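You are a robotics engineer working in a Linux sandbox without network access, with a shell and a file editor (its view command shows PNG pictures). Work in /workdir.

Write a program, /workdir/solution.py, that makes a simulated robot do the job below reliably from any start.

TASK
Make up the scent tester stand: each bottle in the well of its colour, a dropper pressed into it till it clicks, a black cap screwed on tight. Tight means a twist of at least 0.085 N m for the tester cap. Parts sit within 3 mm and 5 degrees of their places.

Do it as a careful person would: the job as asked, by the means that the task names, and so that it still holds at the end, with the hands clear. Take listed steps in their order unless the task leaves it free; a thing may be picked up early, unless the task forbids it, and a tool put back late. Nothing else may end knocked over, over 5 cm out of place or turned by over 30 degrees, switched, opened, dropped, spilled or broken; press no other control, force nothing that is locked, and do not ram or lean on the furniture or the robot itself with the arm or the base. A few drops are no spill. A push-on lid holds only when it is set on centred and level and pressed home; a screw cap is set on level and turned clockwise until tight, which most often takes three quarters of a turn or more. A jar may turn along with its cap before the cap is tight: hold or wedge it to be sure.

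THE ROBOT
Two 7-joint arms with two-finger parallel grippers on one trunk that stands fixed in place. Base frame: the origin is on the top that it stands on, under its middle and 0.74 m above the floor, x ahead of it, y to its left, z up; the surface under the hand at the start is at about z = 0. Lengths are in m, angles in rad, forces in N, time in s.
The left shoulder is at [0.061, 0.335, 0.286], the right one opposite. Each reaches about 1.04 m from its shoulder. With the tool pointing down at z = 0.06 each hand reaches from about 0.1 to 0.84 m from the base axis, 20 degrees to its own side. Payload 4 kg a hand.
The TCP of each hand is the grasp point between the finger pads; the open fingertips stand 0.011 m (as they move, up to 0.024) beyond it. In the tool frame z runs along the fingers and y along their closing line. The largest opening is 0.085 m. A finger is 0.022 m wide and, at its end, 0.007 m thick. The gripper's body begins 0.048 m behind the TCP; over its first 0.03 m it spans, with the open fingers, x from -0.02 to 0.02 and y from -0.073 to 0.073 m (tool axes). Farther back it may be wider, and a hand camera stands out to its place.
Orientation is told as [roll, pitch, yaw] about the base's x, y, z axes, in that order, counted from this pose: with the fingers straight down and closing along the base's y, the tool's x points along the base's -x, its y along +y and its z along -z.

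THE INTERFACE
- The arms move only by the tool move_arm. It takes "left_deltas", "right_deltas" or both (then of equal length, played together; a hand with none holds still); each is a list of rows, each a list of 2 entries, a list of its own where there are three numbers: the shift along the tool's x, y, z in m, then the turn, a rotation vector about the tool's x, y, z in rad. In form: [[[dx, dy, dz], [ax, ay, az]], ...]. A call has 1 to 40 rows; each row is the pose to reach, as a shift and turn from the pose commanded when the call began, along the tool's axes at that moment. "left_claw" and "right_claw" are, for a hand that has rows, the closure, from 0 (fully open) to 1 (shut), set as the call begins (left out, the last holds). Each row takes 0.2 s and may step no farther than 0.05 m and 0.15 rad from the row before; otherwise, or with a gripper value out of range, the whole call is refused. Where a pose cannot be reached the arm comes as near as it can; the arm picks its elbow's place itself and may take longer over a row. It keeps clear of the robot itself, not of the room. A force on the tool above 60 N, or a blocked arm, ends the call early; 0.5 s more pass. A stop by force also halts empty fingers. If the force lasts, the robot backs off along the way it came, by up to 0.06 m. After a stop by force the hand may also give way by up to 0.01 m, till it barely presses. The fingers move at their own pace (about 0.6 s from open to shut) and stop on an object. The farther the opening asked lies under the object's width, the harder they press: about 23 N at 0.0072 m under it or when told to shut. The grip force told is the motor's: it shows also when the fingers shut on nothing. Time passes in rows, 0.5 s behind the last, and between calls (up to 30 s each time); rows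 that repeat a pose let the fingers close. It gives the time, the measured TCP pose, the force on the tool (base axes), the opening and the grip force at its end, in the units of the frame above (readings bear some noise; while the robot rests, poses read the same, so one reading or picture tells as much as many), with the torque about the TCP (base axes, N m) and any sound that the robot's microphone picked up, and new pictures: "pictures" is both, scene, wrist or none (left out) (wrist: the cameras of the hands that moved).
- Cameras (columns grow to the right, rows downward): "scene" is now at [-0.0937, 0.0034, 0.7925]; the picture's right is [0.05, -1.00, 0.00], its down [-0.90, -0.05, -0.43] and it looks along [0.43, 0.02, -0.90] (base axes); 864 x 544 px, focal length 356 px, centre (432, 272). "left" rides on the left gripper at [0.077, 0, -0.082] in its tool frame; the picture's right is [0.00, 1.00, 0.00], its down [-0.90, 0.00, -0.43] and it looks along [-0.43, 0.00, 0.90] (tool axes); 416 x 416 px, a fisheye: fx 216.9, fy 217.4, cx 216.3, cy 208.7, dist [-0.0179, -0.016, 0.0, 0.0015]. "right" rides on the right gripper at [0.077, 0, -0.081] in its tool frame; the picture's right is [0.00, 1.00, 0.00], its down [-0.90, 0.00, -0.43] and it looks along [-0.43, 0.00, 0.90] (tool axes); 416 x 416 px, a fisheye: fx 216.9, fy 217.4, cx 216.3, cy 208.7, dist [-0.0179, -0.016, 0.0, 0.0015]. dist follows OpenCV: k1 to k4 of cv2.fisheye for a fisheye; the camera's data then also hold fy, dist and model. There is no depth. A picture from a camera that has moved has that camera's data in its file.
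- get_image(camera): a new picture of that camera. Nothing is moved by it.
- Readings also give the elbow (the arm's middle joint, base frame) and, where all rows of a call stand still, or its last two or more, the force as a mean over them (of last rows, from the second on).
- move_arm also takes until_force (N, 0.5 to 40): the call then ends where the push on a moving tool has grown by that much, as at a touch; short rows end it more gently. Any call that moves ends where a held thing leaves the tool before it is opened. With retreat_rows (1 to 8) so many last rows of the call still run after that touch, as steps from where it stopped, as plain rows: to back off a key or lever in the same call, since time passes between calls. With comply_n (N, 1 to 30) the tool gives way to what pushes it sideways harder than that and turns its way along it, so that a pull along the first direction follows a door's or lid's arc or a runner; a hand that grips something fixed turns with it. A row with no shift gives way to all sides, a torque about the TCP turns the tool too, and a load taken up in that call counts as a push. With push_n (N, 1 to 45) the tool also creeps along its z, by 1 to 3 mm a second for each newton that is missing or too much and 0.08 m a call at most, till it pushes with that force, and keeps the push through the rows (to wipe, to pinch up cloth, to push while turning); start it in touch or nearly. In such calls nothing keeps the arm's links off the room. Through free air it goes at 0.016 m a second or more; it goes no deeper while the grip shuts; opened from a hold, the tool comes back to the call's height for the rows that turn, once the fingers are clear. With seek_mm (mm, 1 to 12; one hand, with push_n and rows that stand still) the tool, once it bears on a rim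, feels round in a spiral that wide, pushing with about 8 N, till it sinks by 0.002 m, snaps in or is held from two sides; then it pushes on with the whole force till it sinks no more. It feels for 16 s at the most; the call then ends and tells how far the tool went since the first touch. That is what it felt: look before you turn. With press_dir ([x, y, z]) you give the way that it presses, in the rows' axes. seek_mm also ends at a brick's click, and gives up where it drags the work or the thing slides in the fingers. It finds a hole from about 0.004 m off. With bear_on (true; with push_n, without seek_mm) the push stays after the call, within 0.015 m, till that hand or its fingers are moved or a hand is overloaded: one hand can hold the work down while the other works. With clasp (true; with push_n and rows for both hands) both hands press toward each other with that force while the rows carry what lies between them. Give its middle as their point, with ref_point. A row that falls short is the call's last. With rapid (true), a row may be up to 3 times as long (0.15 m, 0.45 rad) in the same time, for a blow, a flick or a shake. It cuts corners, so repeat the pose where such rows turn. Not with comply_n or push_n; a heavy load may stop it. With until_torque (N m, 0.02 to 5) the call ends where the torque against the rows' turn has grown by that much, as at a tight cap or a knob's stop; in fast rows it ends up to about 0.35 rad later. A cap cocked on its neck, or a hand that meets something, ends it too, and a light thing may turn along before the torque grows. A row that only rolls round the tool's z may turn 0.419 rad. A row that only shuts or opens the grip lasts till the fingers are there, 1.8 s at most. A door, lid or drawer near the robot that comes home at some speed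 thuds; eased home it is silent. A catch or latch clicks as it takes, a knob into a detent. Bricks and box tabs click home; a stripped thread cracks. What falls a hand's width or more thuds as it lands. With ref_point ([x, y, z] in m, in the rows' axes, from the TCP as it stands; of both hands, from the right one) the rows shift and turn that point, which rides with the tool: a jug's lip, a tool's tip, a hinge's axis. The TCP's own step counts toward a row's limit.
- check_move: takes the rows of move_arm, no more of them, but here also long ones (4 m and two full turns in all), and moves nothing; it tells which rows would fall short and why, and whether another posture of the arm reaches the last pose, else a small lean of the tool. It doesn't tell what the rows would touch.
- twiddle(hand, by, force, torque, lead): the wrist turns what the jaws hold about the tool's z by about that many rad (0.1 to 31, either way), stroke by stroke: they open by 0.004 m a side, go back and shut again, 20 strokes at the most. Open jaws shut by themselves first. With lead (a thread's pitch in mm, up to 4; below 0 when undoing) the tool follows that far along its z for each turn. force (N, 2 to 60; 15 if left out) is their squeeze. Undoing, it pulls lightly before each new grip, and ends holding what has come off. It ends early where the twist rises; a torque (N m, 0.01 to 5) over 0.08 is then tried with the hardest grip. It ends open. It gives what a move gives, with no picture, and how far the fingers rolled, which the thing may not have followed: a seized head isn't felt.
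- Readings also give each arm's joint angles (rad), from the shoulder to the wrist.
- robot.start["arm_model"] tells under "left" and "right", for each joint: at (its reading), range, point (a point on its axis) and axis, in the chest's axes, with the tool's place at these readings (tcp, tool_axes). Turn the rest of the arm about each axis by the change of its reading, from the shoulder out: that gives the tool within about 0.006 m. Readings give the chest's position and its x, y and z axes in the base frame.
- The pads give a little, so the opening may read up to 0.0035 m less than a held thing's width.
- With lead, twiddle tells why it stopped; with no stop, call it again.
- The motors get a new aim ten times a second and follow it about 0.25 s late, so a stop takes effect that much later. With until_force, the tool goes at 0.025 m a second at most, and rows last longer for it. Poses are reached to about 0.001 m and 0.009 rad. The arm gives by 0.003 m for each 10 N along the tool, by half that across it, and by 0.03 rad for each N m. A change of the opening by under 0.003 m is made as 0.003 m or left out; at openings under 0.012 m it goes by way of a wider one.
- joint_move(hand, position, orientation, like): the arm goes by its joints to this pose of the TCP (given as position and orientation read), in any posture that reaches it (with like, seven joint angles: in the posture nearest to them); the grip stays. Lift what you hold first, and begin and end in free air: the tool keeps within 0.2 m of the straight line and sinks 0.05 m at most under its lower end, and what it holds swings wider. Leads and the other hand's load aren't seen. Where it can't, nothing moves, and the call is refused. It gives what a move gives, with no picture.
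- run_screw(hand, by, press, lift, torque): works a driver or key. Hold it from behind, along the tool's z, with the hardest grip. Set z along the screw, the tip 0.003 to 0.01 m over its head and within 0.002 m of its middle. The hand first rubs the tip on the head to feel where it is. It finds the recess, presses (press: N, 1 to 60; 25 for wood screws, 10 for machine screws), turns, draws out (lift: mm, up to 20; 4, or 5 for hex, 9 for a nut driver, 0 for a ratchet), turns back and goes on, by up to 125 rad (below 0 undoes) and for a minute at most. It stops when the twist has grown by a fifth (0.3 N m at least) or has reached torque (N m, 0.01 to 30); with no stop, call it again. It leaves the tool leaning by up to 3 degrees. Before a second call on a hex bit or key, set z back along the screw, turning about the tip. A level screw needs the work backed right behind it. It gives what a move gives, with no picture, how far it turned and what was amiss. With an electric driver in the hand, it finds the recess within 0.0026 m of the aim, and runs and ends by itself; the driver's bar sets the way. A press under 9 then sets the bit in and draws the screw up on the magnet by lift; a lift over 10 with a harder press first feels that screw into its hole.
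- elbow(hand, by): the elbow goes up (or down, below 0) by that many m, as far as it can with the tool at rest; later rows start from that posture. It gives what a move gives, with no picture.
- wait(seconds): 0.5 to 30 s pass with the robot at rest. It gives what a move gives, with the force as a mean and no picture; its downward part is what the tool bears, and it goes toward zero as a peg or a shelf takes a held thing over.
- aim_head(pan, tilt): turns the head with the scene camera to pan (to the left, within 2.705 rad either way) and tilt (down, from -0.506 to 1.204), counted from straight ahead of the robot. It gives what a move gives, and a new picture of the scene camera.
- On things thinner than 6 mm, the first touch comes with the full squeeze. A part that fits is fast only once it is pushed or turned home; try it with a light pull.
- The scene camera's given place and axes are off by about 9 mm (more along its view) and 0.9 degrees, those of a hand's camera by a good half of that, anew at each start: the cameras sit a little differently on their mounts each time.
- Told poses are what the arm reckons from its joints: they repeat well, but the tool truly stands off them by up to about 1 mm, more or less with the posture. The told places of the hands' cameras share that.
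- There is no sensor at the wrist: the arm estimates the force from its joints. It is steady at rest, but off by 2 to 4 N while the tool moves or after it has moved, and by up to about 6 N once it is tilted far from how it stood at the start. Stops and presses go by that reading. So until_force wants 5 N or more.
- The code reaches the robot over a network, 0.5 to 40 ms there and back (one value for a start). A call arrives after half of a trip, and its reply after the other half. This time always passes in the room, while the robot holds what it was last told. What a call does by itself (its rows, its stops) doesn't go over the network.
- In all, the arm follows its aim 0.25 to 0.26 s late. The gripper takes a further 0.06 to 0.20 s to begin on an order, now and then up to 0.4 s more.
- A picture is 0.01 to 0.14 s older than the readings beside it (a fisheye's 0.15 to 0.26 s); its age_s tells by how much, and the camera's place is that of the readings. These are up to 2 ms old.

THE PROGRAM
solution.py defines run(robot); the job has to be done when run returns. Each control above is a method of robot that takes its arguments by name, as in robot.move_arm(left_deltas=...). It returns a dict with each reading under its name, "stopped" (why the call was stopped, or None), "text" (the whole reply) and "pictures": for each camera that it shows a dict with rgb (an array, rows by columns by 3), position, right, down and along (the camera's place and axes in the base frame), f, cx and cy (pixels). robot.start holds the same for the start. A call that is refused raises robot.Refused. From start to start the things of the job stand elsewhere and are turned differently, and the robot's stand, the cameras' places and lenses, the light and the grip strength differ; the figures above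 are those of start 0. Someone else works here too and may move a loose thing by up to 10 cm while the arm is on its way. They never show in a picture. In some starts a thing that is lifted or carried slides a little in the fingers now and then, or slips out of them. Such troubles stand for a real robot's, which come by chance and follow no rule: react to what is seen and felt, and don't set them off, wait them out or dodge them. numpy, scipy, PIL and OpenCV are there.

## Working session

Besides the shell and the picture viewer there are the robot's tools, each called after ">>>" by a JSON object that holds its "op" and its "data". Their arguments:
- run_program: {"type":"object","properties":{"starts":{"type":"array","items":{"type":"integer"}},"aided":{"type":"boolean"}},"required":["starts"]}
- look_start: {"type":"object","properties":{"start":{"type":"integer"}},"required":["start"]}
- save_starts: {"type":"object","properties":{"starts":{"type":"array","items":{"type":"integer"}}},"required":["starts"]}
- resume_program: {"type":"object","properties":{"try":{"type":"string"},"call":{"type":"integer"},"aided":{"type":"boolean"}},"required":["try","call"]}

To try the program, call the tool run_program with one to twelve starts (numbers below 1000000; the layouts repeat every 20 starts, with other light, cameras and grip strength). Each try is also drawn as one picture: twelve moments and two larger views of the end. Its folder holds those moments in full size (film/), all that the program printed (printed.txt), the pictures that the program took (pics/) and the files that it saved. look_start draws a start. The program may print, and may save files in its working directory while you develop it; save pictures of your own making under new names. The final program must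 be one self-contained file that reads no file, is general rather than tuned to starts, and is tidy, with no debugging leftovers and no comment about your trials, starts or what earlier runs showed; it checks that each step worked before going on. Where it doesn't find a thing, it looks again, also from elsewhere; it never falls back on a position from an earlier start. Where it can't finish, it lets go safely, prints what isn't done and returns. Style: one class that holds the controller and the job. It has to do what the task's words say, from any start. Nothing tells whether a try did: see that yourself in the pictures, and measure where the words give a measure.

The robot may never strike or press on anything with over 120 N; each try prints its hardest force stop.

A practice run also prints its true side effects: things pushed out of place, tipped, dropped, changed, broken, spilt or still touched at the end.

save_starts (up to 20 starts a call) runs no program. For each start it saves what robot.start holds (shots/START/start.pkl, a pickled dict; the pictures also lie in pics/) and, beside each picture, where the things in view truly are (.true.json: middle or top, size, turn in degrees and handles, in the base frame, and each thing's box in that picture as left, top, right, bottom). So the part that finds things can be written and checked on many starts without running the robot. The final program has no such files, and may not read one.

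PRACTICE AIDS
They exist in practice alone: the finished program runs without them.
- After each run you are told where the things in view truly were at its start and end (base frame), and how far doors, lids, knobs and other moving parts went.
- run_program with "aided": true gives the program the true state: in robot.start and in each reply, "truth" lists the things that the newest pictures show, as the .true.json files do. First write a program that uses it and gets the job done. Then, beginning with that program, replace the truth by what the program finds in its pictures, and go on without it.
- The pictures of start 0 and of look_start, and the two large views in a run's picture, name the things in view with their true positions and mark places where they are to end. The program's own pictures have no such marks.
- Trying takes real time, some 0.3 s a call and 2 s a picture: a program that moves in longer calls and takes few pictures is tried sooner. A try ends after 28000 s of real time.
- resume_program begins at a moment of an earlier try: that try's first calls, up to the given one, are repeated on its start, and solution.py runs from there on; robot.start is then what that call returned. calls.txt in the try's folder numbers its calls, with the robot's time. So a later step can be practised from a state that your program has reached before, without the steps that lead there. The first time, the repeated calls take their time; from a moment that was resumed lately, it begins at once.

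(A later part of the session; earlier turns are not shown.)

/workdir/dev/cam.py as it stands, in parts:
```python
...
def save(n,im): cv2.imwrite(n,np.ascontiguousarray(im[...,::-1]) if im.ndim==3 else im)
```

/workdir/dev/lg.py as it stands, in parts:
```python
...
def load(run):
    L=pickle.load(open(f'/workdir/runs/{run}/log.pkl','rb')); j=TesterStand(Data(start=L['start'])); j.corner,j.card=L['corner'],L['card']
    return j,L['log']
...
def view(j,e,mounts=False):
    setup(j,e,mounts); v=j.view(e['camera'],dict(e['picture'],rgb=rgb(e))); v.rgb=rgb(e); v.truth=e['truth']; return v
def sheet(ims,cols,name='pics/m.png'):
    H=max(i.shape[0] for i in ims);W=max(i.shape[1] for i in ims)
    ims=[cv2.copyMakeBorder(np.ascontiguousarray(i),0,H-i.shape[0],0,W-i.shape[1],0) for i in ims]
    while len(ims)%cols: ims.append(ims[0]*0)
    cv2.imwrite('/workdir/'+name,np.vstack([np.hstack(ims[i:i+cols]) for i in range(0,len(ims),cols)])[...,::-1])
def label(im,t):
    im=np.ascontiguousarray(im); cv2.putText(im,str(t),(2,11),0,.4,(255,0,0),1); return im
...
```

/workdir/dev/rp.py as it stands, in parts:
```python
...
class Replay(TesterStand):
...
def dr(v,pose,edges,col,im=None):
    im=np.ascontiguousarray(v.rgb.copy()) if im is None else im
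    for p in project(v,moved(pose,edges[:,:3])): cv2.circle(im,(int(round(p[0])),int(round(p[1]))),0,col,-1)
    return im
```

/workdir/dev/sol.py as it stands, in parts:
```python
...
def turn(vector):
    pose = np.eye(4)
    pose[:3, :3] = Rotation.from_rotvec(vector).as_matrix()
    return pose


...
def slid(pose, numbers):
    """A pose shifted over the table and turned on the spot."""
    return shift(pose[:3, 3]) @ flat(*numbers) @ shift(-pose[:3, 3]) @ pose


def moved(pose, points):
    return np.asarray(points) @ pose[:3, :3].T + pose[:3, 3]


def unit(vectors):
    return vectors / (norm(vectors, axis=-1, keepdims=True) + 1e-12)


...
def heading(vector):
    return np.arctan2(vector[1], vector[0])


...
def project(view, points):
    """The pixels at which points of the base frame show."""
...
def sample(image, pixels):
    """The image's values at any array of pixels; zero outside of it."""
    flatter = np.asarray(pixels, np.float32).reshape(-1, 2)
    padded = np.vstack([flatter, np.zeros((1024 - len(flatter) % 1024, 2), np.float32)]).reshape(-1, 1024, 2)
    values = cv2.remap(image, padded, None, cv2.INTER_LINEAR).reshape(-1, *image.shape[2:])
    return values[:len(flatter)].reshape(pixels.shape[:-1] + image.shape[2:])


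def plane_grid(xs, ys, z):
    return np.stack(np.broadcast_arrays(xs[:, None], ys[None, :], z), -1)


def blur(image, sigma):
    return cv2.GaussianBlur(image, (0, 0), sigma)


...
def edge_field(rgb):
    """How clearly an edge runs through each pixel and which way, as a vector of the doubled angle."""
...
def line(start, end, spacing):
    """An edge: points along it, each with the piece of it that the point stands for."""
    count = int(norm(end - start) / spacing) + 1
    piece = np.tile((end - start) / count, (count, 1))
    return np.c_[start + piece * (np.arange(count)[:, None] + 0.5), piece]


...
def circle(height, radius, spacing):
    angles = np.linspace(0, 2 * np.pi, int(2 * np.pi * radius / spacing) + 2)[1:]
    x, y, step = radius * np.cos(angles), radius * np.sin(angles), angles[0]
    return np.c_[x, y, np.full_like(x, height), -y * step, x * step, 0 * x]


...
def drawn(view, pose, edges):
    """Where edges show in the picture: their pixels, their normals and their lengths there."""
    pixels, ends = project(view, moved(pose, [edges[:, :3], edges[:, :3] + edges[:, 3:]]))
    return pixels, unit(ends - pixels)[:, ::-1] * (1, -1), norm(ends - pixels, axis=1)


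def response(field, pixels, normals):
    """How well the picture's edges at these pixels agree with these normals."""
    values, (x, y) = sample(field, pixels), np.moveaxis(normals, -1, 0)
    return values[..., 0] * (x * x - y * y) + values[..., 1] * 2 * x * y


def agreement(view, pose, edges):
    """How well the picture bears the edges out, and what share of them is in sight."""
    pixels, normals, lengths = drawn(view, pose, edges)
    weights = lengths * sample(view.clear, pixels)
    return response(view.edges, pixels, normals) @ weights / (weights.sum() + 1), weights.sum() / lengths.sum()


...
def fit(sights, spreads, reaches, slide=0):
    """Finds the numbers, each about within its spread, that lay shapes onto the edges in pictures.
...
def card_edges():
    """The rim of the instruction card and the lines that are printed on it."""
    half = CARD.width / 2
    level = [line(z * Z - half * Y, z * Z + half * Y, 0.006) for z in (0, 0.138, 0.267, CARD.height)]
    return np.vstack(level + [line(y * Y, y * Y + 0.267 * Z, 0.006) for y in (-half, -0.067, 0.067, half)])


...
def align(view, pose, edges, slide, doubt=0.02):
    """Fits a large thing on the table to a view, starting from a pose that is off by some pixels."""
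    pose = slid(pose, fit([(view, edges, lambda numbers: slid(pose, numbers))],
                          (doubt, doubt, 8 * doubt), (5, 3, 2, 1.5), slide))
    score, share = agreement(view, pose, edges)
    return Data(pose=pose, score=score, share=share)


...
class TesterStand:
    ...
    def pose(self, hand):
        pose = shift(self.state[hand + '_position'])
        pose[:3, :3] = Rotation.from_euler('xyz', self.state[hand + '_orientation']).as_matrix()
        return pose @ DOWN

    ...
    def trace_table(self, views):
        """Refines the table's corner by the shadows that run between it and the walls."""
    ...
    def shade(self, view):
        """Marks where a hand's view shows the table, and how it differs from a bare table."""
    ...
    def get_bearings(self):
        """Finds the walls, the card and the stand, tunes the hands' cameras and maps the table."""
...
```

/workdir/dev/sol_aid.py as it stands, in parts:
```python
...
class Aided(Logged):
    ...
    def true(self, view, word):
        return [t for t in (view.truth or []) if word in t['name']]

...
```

View /workdir/pics/m.png

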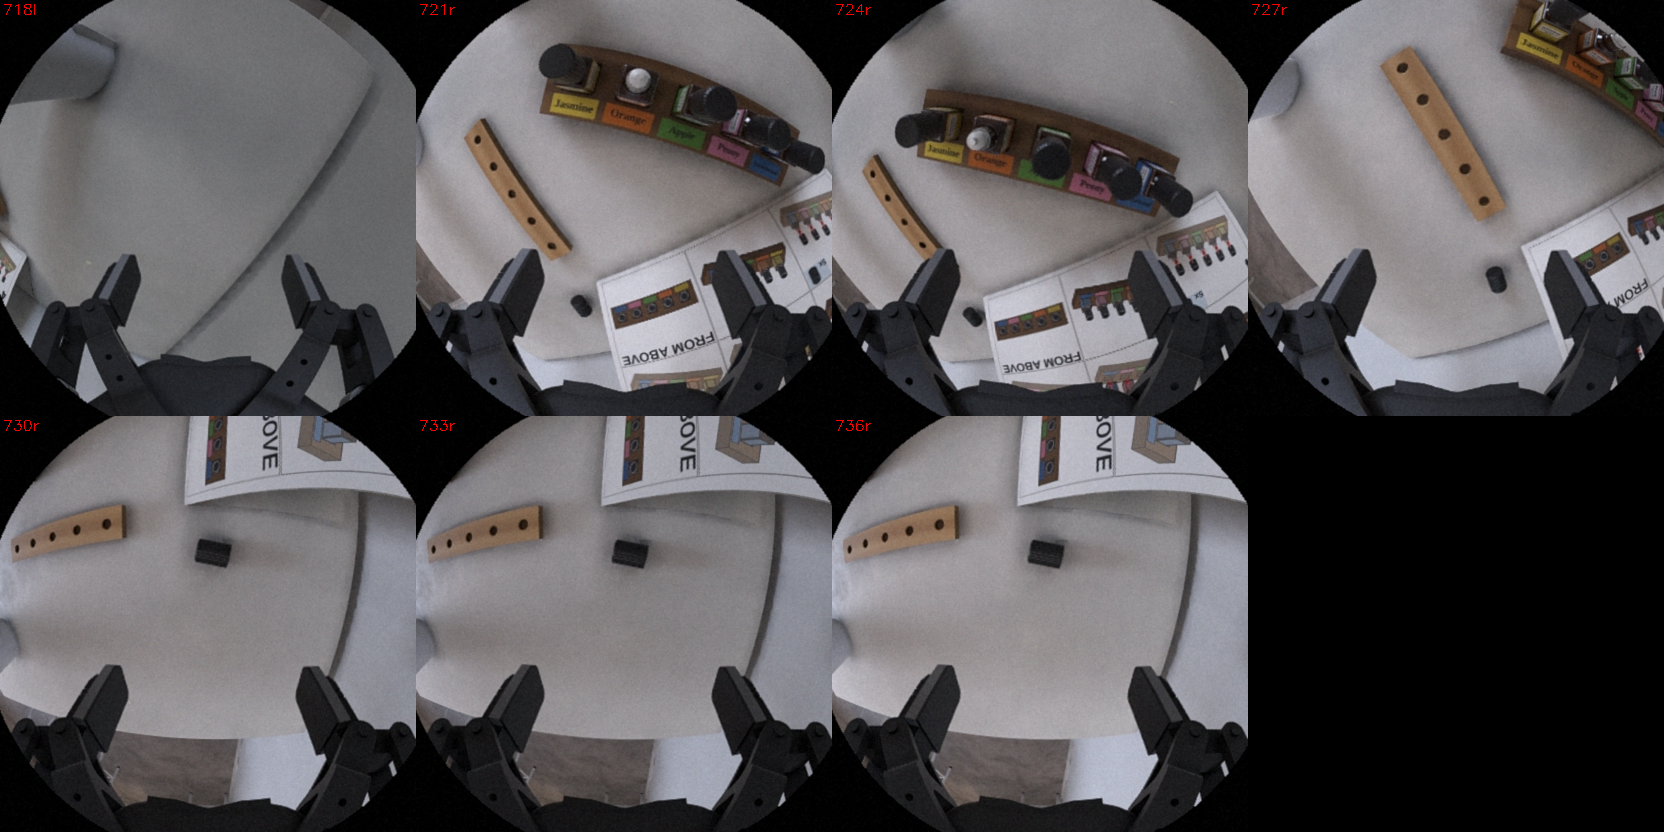

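>>> {"op": "save_starts", "data": {"starts": [2010,2011,2001]}}

```text
shots/2010: start.pkl, pics/000_scene.true.json, pics/000_right.true.json, pics/000_left.true.json
shots/2011: start.pkl, pics/000_scene.true.json, pics/000_right.true.json, pics/000_left.true.json
shots/2001: start.pkl, pics/000_scene.true.json, pics/000_right.true.json, pics/000_left.true.json
```

```bash
cd /workdir/dev; export OMP_NUM_THREADS=1; cat > t_rp2.py <<'EOF'
from rp import *
import sol
k=int(sys.argv[2]); j=Replay(f'{sys.argv[1]}_start{k}',k)
def P(T): return np.round(T[:2,3],3),round(np.degrees(heading(T[:3,1]))-90,1)
ts=j.take_stock
def take(views):
    global V; V=views
    print('scene card',P(j.card),'corner',j.corner); ims=[]
    j.trace_table([j.shade(v) for v in views[:6]])
    for v in views[:6]:
        f=align(v,j.card,card_edges(),20); print(P(f.pose),round(f.score,2),round(f.share,2)); ims.append(dr(v,f.pose,card_edges(),(255,0,0),dr(v,j.card,card_edges(),(0,0,255))))
    sheet(ims,3); ts(views)
j.take_stock=take
j.get_bearings()
print('card',P(j.card),'corner',j.corner)
for t in j.things: print(t.kind,np.round(t.pose[:2,3],3))
print([t for f in glob.glob(f'/workdir/shots/{k}/pics/*scene.true.json') for t in json.load(open(f)) if 'card' in t['name']])
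EOF
python3 t_rp2.py 022 2010
```

```text
scene card (array([0.47 , 0.046]), np.float64(-2.3)) corner [0.685 0.68 ]
(array([0.461, 0.054]), np.float64(-3.5)) 1.08 0.22
(array([0.472, 0.081]), np.float64(-2.7)) 0.47 0.01
(array([0.465, 0.04 ]), np.float64(-1.5)) 0.6 0.4
(array([0.469, 0.062]), np.float64(-1.3)) 0.88 0.12
(array([0.468, 0.059]), np.float64(-1.5)) 0.96 0.18
(array([0.465, 0.037]), np.float64(-1.5)) 0.4 0.45
card (array([0.465, 0.04 ]), np.float64(-1.5)) corner [0.675 0.678]
bottle [0.341 0.462]
bottle [0.243 0.401]
cap [ 0.504 -0.263]
dropper [ 0.42  -0.294]
dropper [ 0.442 -0.342]
dropper [ 0.279 -0.363]
cap [ 0.046 -0.122]
dropper [ 0.177 -0.239]
bottle [0.112 0.047]
dropper [ 0.113 -0.118]
cap [ 0.352 -0.114]
bottle [0.28  0.314]
bottle [0.478 0.316]
cap [ 0.363 -0.256]
cap [ 0.491 -0.207]Traceback (most recent call last):
  File "/workdir/dev/t_rp2.py", line 17, in <module>
    print([t for f in glob.glob(f'/workdir/shots/{k}/pics/*scene.true.json') for t in json.load(open(f)) if 'card' in t['name']])
                                                                                                                      ~^^^^^^^^
TypeError: string indices must be integers, not 'str'
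```

View /workdir/pics/m.png

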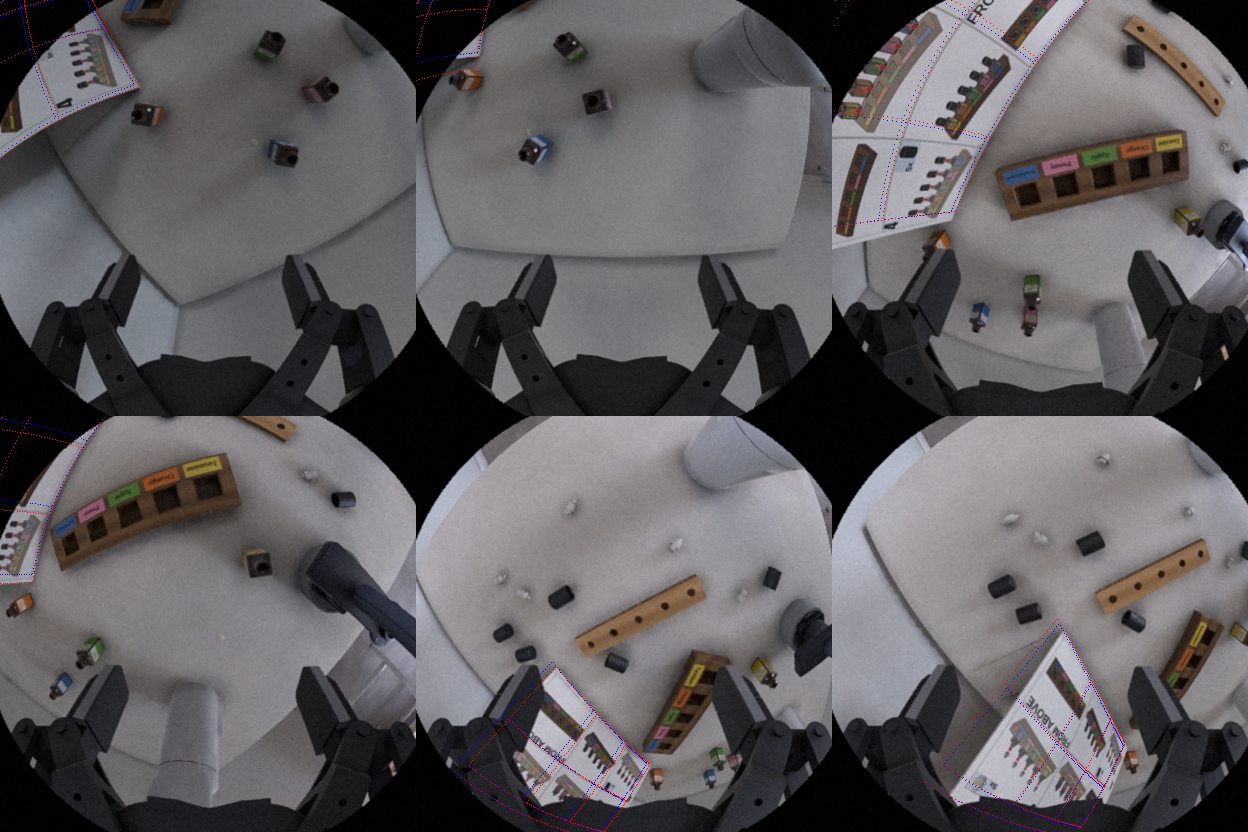

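```bash
cd /workdir/dev; export OMP_NUM_THREADS=1; cat > t_cardc.py <<'EOF'
# cache: calibrated bearings views of all runs -> cards.pkl (light)
from rp import *
out={}
runs=[r.split('/')[-2] for r in sorted(glob.glob('/workdir/runs/0[1-9]*_start*/trace.txt')) if r.split('/')[-2]>='012' and r.split('/')[-2][:3]!='013']
for run in runs:
    j,L=load(run); n=next(i for i,e in enumerate(L) if e['tag']!='look_at'); mounts=L[n]['mounts']; j.mounts=mounts
    vs=[view(j,e) for e in L[:n]]
    out[run]=dict(card0=L[0]['card'],card=L[n]['card'],corner=np.array(j.corner),views=[dict(pose=v.pose,rgb=v.rgb,clear=np.uint8(v.clear),focal=v.focal,centre=v.centre,dist=v.dist) for v in vs])
for run,k in (('022_start2010',2010),('022_start2011',2011),('021_start2001',2001)):
    j=Replay(run,k); ts=j.take_stock
    def take(views):
        c0=j.card.copy(); ts(views)
        out[run]=dict(card0=c0,card=j.card,corner=np.array(j.corner),views=[dict(pose=v.pose,rgb=v.rgb,clear=np.uint8(v.clear),focal=v.focal,centre=v.centre,dist=v.dist) for v in views])
    j.take_stock=take; j.get_bearings()
pickle.dump(out,open('/tmp/cards.pkl','wb'))
EOF
python3 t_cardc.py; cat > cardlib.py <<'EOF'
from lg import *
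C=pickle.load(open('/tmp/cards.pkl','rb'))
def views(run):
    vs=[]
    for d in C[run]['views']:
        v=Data(**d); v.clear=np.float32(v.clear); f=np.float32(v.rgb); v.colour=np.log(f+8); v.grey=v.colour.mean(2); v.edges=edge_field(f); v.soft=blur(v.edges*v.clear[...,None],1.2); vs.append(v)
    return vs
def P(T): return np.round(np.r_[T[:2,3]*1000,np.degrees(heading(T[:3,1]))-90],1)
def rect(v,pose,s=0.001):
    g=plane_grid(np.arange(0.33,-0.03,-s),np.arange(0.24,-0.24,-s),0)[...,::-1]
    px=project(v,moved(pose,g)); return np.uint8(sample(np.float32(v.rgb),px)*sample(v.clear,px)[...,None])
EOF
python3 - <<'EOF'
from cardlib import *
ims=[]
for run in ['022_start2010','017_start302','016_start203']:
    vs=views(run); T=C[run]['card']
    vs.sort(key=lambda v:-agreement(v,T,card_edges())[1]*unit(v.pose[:3,3]-T[:3,3]-0.15*T[:3,2])@-T[:3,0])
    for v in vs[:3]:
        im=rect(v,T); im=np.ascontiguousarray(im)
        for e in card_edges(): cv2.circle(im,(int(round((0.24-e[1])*1000)),int(round((0.33-e[2])*1000))),0,(255,0,0),-1)
        ims.append(label(im,run))
sheet(ims,3)
EOF
```

```text
(no output)
```

View /workdir/pics/m.png

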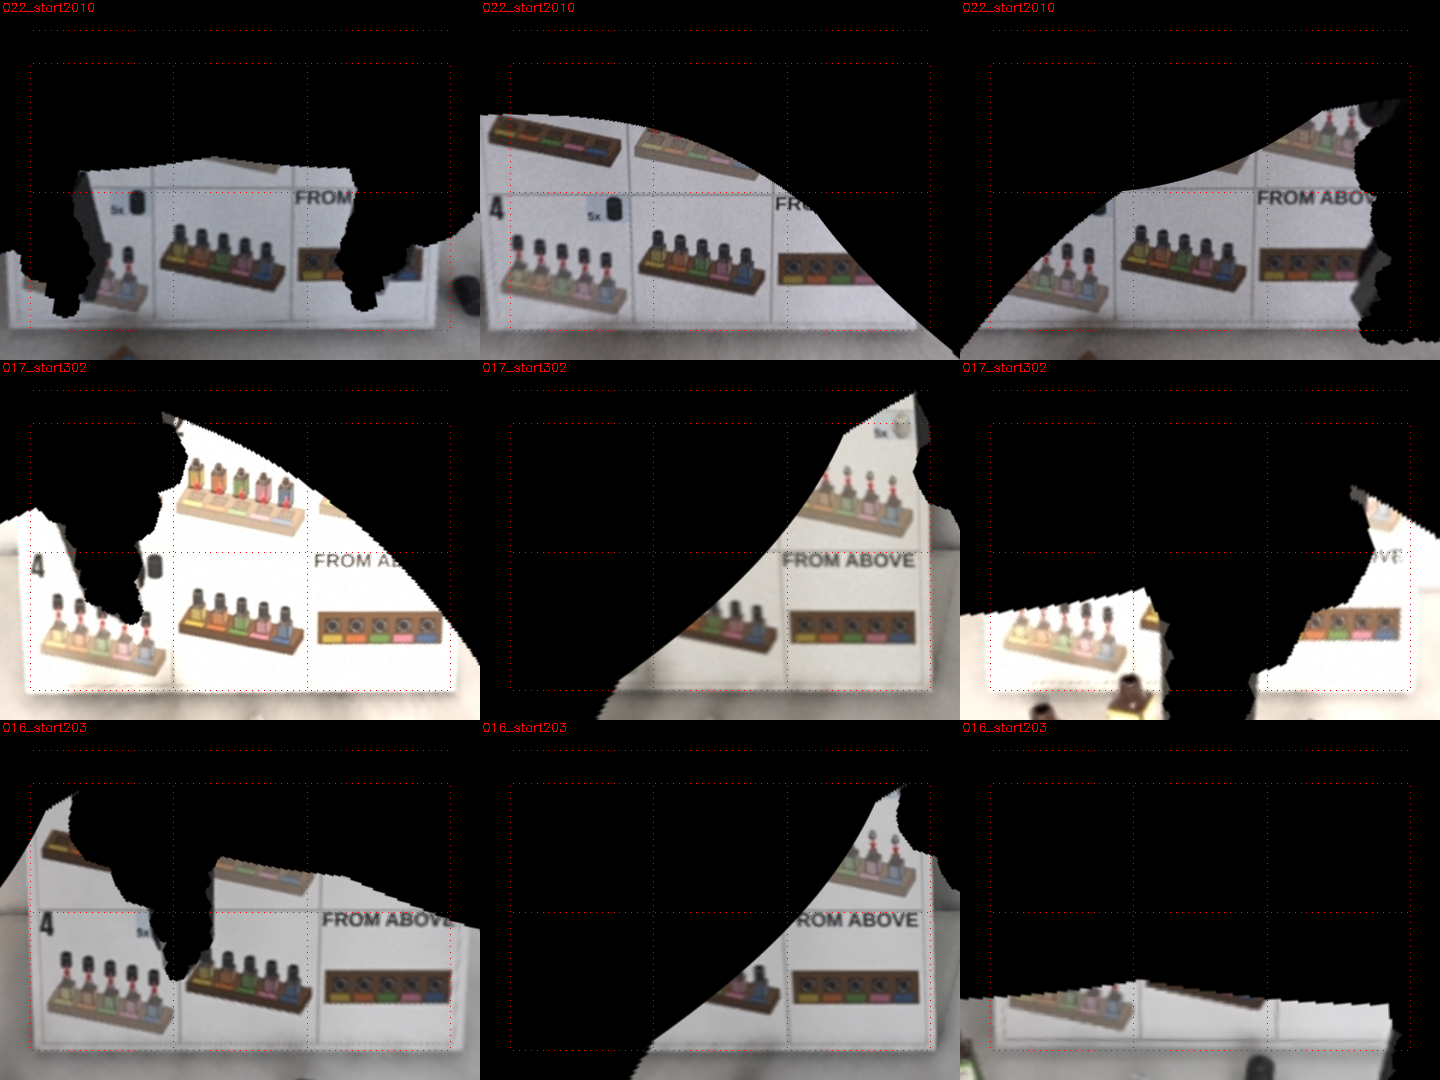

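```bash
cd /workdir/dev; export OMP_NUM_THREADS=1; cat > t_card2.py <<'EOF'
from cardlib import *
def joint(vs,card,edges,lean=0.03):
    vs=[v for v in vs if agreement(v,card,edges)[1]>0.05]
    tried=[slid(card,(x,y,a)) for x,y,a in product(np.arange(-3,4)*0.005,np.arange(-9,10)*0.004,(-0.03,0,0.03))]
    def score(T):
        s=0
        for v in vs:
            p,n,l=drawn(v,T,edges); s+=response(v.soft,p,n)@np.minimum(l,3)
        return s
    sc=np.array([score(T) for T in tried]); start=tried[sc.argmax()]
    place=lambda q: slid(start,q[:3])@turn(q[3]*Y)
    q=fit([(v,edges,place) for v in vs],(0.01,0.01,0.05,lean),(4,3,2,1.5))
    return place(q),q[3],score(place(q)),score(card)
if __name__=='__main__':
    res={}
    for run in C:
        vs=views(run); T,l,s,s0=joint(vs,C[run]['card0'],card_edges()); res[run]=T
        print(run,'scene',P(C[run]['card0'])-P(T),'old',(P(C[run]['card'])-P(T)).round(1),'lean %.3f'%l,'score %.0f'%s,'setback %.3f'%(C[run]['corner'][0]-T[0,3]),flush=True)
    pickle.dump(res,open('/tmp/cardfit.pkl','wb'))
EOF
time python3 t_card2.py | sed 's/  */ /g' | cut -c1-130
```

```text
012_start2 scene [ 3.8 -5.4 0.1] old [-0.9 -8.8 0. ] lean -0.106 score 789 setback 0.244
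012_start3 scene [ 7.5 -22.1 2.5] old [-3.3 2.6 -0.6] lean -0.105 score 751 setback 0.228
012_start4 scene [12.8 4.6 0. ] old [4. 0.6 0. ] lean -0.074 score 1388 setback 0.233
012_start5 scene [14.5 19. 1.6] old [-2.4 -2.1 -0.3] lean -0.091 score 1130 setback 0.280
012_start6 scene [19.2 -5.2 0.1] old [-0.2 -2.4 -0.3] lean -0.085 score 1878 setback 0.269
012_start7 scene [ 9. -6.5 1.2] old [-1.2 -0.3 0. ] lean -0.084 score 1166 setback 0.254
012_start8 scene [-16.1 11.4 1.1] old [-1.3 2.2 -0. ] lean -0.110 score 1174 setback 0.209
012_start9 scene [-12.3 18.1 -0.3] old [-0.4 4.6 -0.3] lean -0.106 score 1308 setback 0.203
014_start0 scene [-3.4 0.6 1.3] old [-0.4 2.9 0.1] lean -0.104 score 931 setback 0.222
014_start1 scene [ 3.6 -15.5 0.2] old [-0.5 4.7 0. ] lean -0.123 score 1142 setback 0.249
014_start10 scene [15.9 -7.5 1.6] old [-1.7 1.3 -0.1] lean -0.090 score 2115 setback 0.221
014_start11 scene [ 3.4 -2.8 0. ] old [-0.6 -1.7 0. ] lean -0.111 score 1377 setback 0.208
014_start12 scene [14. 15.5 -0.5] old [-0.8 -2.5 -0.4] lean -0.104 score 1662 setback 0.234
014_start13 scene [2.6 3.1 1.4] old [-0.4 3.8 0.1] lean -0.108 score 1299 setback 0.218
014_start14 scene [0.7 5.5 0.1] old [-1. -6.1 -0.2] lean -0.126 score 1236 setback 0.216
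014_start15 scene [-11.9 7.3 0.1] old [-0.6 0.8 0. ] lean -0.091 score 1277 setback 0.213
014_start16 scene [-4.2 14.6 -0.6] old [-2.2 -2. 0.1] lean -0.121 score 918 setback 0.216
014_start17 scene [ 1.8 -5.7 -1.1] old [-1.3 -4.4 -0.4] lean -0.110 score 1121 setback 0.207
014_start18 scene [10.1 7.7 -1.2] old [-0.3 -7.4 -0.1] lean -0.133 score 1087 setback 0.235
014_start19 scene [6. 7.5 1.5] old [-1.8 6.5 -0.1] lean -0.103 score 1849 setback 0.206
015_start102 scene [-6.9 14.1 -2.5] old [-1.1 -4.8 -0.3] lean -0.107 score 747 setback 0.228
015_start103 scene [ 8.8 -5.2 1. ] old [-0.5 -0.3 -0.3] lean -0.100 score 1288 setback 0.224
015_start104 scene [-1.9 5. 0.1] old [ 0.1 -0.8 -0.2] lean -0.081 score 1934 setback 0.228
015_start105 scene [-0.6 11. 0.8] old [-1.4 -0.6 0. ] lean -0.110 score 1478 setback 0.254
015_start106 scene [-0.2 10.4 -2. ] old [ 0.2 -0.9 0.2] lean -0.091 score 2216 setback 0.215
015_start107 scene [-5.2 13. -1.1] old [-0.6 -7.5 0.1] lean -0.083 score 966 setback 0.240
015_start108 scene [ 9.1 19.8 -0.2] old [-1. -1.5 -0.3] lean -0.081 score 979 setback 0.229
015_start109 scene [-3. -5.3 -0.4] old [-0.1 -0.9 -0.6] lean -0.107 score 1261 setback 0.222
016_start200 scene [-19.2 1. 0.1] old [18.1 0.7 -0.9] lean -0.016 score 466 setback 0.230
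016_start201 scene [-2.6 0.2 -0.1] old [-2.3 4.8 -0.3] lean -0.116 score 944 setback 0.206
016_start203 scene [-1.4 9.8 3.2] old [-1.6 7.1 -0.1] lean -0.113 score 1007 setback 0.213
016_start206 scene [ 19. -15. 0.2] old [0.1 4.2 0. ] lean -0.111 score 2088 setback 0.222
016_start207 scene [-14.8 -14. 2.5] old [16.4 -0.6 0.3] lean -0.015 score 747 setback 0.260
016_start208 scene [-5.9 17.5 -1.2] old [-0.8 12.6 -0.1] lean -0.114 score 1022 setback 0.213
016_start210 scene [21. 2.6 1.3] old [ 1.3 1.1 -0.2] lean -0.081 score 2061 setback 0.209
016_start212 scene [-13.8 -35.9 -0.1] old [-58.1 -33.3 1.6] lean 0.015 score 297 setback 0.159
016_start214 scene [0.2 6.4 0.1] old [-1.1 1.4 0. ] lean -0.122 score 1054 setback 0.207
016_start215 scene [-11. -27.1 0.5] old [-1.2 -0.8 0.5] lean -0.101 score 1011 setback 0.226
016_start217 scene [-12. 18.1 0.8] old [5.6 4.6 1.7] lean -0.128 score 518 setback 0.217
016_start219 scene [ 6.2 -11. 0.1] old [-2. 3.9 -0.3] lean -0.063 score 1204 setback 0.211
017_start302 scene [-0.3 12.1 0. ] old [ 1.3 2.5 -0.3] lean -0.084 score 975 setback 0.212
017_start304 scene [-17.1 -3.9 2.3] old [-0.5 4.1 -0.2] lean -0.076 score 1696 setback 0.230
017_start305 scene [-11.2 1.6 1.7] old [-1.5 4.2 -0.1] lean -0.103 score 1412 setback 0.244
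017_start309 scene [ 7.6 -9.5 0.8] old [-0.2 2.6 -0.6] lean -0.105 score 1336 setback 0.207
017_start311 scene [21.7 3.2 -1.8] old [45. 11.3 0.3] lean -0.115 score 888 setback 0.206
017_start313 scene [0.5 9.6 0.3] old [-1.9 -3.1 0. ] lean -0.114 score 878 setback 0.215
017_start316 scene [12.5 -5.2 1.6] old [-2.6 -3.3 -0.4] lean -0.108 score 1150 setback 0.222
017_start318 scene [-8.5 -2.3 2. ] old [-1.2 1.8 0.2] lean -0.083 score 1258 setback 0.203
022_start2010 scene [ 2.1 -13. -1. ] old [ -2.6 -19.4 -0.2] lean -0.093 score 1796 setback 0.209
022_start2011 scene [17.8 2.5 0.1] old [ 8.9 10. 0.1] lean -0.119 score 850 setback 0.207
021_start2001 scene [-1.6 5.9 1.4] old [-0.9 4.7 0.1] lean -0.115 score 1093 setback 0.205
real	0m48.529s
user	0m48.027s
sys	0m0.352s
```

```bash
cd /workdir/dev; export OMP_NUM_THREADS=1; cat > t_card3.py <<'EOF'
from t_card2 import *
res=pickle.load(open('/tmp/cardfit.pkl','rb')); tot=0; wt=0; rows=[]
for run in C:
    if run in ('016_start200','016_start207','016_start212'): continue
    vs=views(run); T0=res[run]; E=card_edges()
    place=lambda q: slid(T0,q[:3])@turn(q[3]*Y)@np.diag([1,1+q[4],1+q[5],1])
    q=fit([(v,E,place) for v in vs],(0.01,0.01,0.05,0.1,0.05,0.05),(3,2,1.5)); T=place(q); T[:3,:3]=unit(T[:3,:3].T).T
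    rows.append([np.arccos(T[2,2]),q[4],q[5]])
    for v in vs:
        g=plane_grid(np.arange(0.33,-0.03,-0.0005),np.arange(0.24,-0.24,-0.0005),0)[...,::-1]; W=moved(T,g); px=project(v,W)
        to=v.pose[:3,3]-W; w=(sample(cv2.erode(v.clear,np.ones((5,5))),px)>0.99)*np.maximum(unit(to)@-T[:3,0]-0.3,0)/norm(to,axis=2)**2
        tot=tot+w[...,None]*sample(np.float32(v.rgb),px); wt=wt+w
rows=np.array(rows); print(np.percentile(rows,[0,10,50,90,100],axis=0).round(3))
im=np.ascontiguousarray(np.uint8(tot/(wt[...,None]+1e-6)))
for y in np.arange(-0.24,0.241,0.01): x=int(round((0.24-y)*2000)); cv2.line(im,(x,700),(x,720 if abs(round(y*100))%5 else 680),(255,0,0),1)
for z in np.arange(-0.03,0.331,0.01): r=int(round((0.33-z)*2000)); cv2.line(im,(0,r),(10 if abs(round(z*100))%5 else 25,r),(255,0,0),1)
cv2.imwrite('/workdir/pics/m.png',im[...,::-1]); np.save('/tmp/cardavg.npy',tot/(wt[...,None]+1e-6))
EOF
python3 t_card3.py
```

```text
[[ 0.458 -0.001  0.01 ]
 [ 0.47  -0.     0.013]
 [ 0.485  0.004  0.018]
 [ 0.502  0.007  0.024]
 [ 0.51   0.012  0.027]]
```

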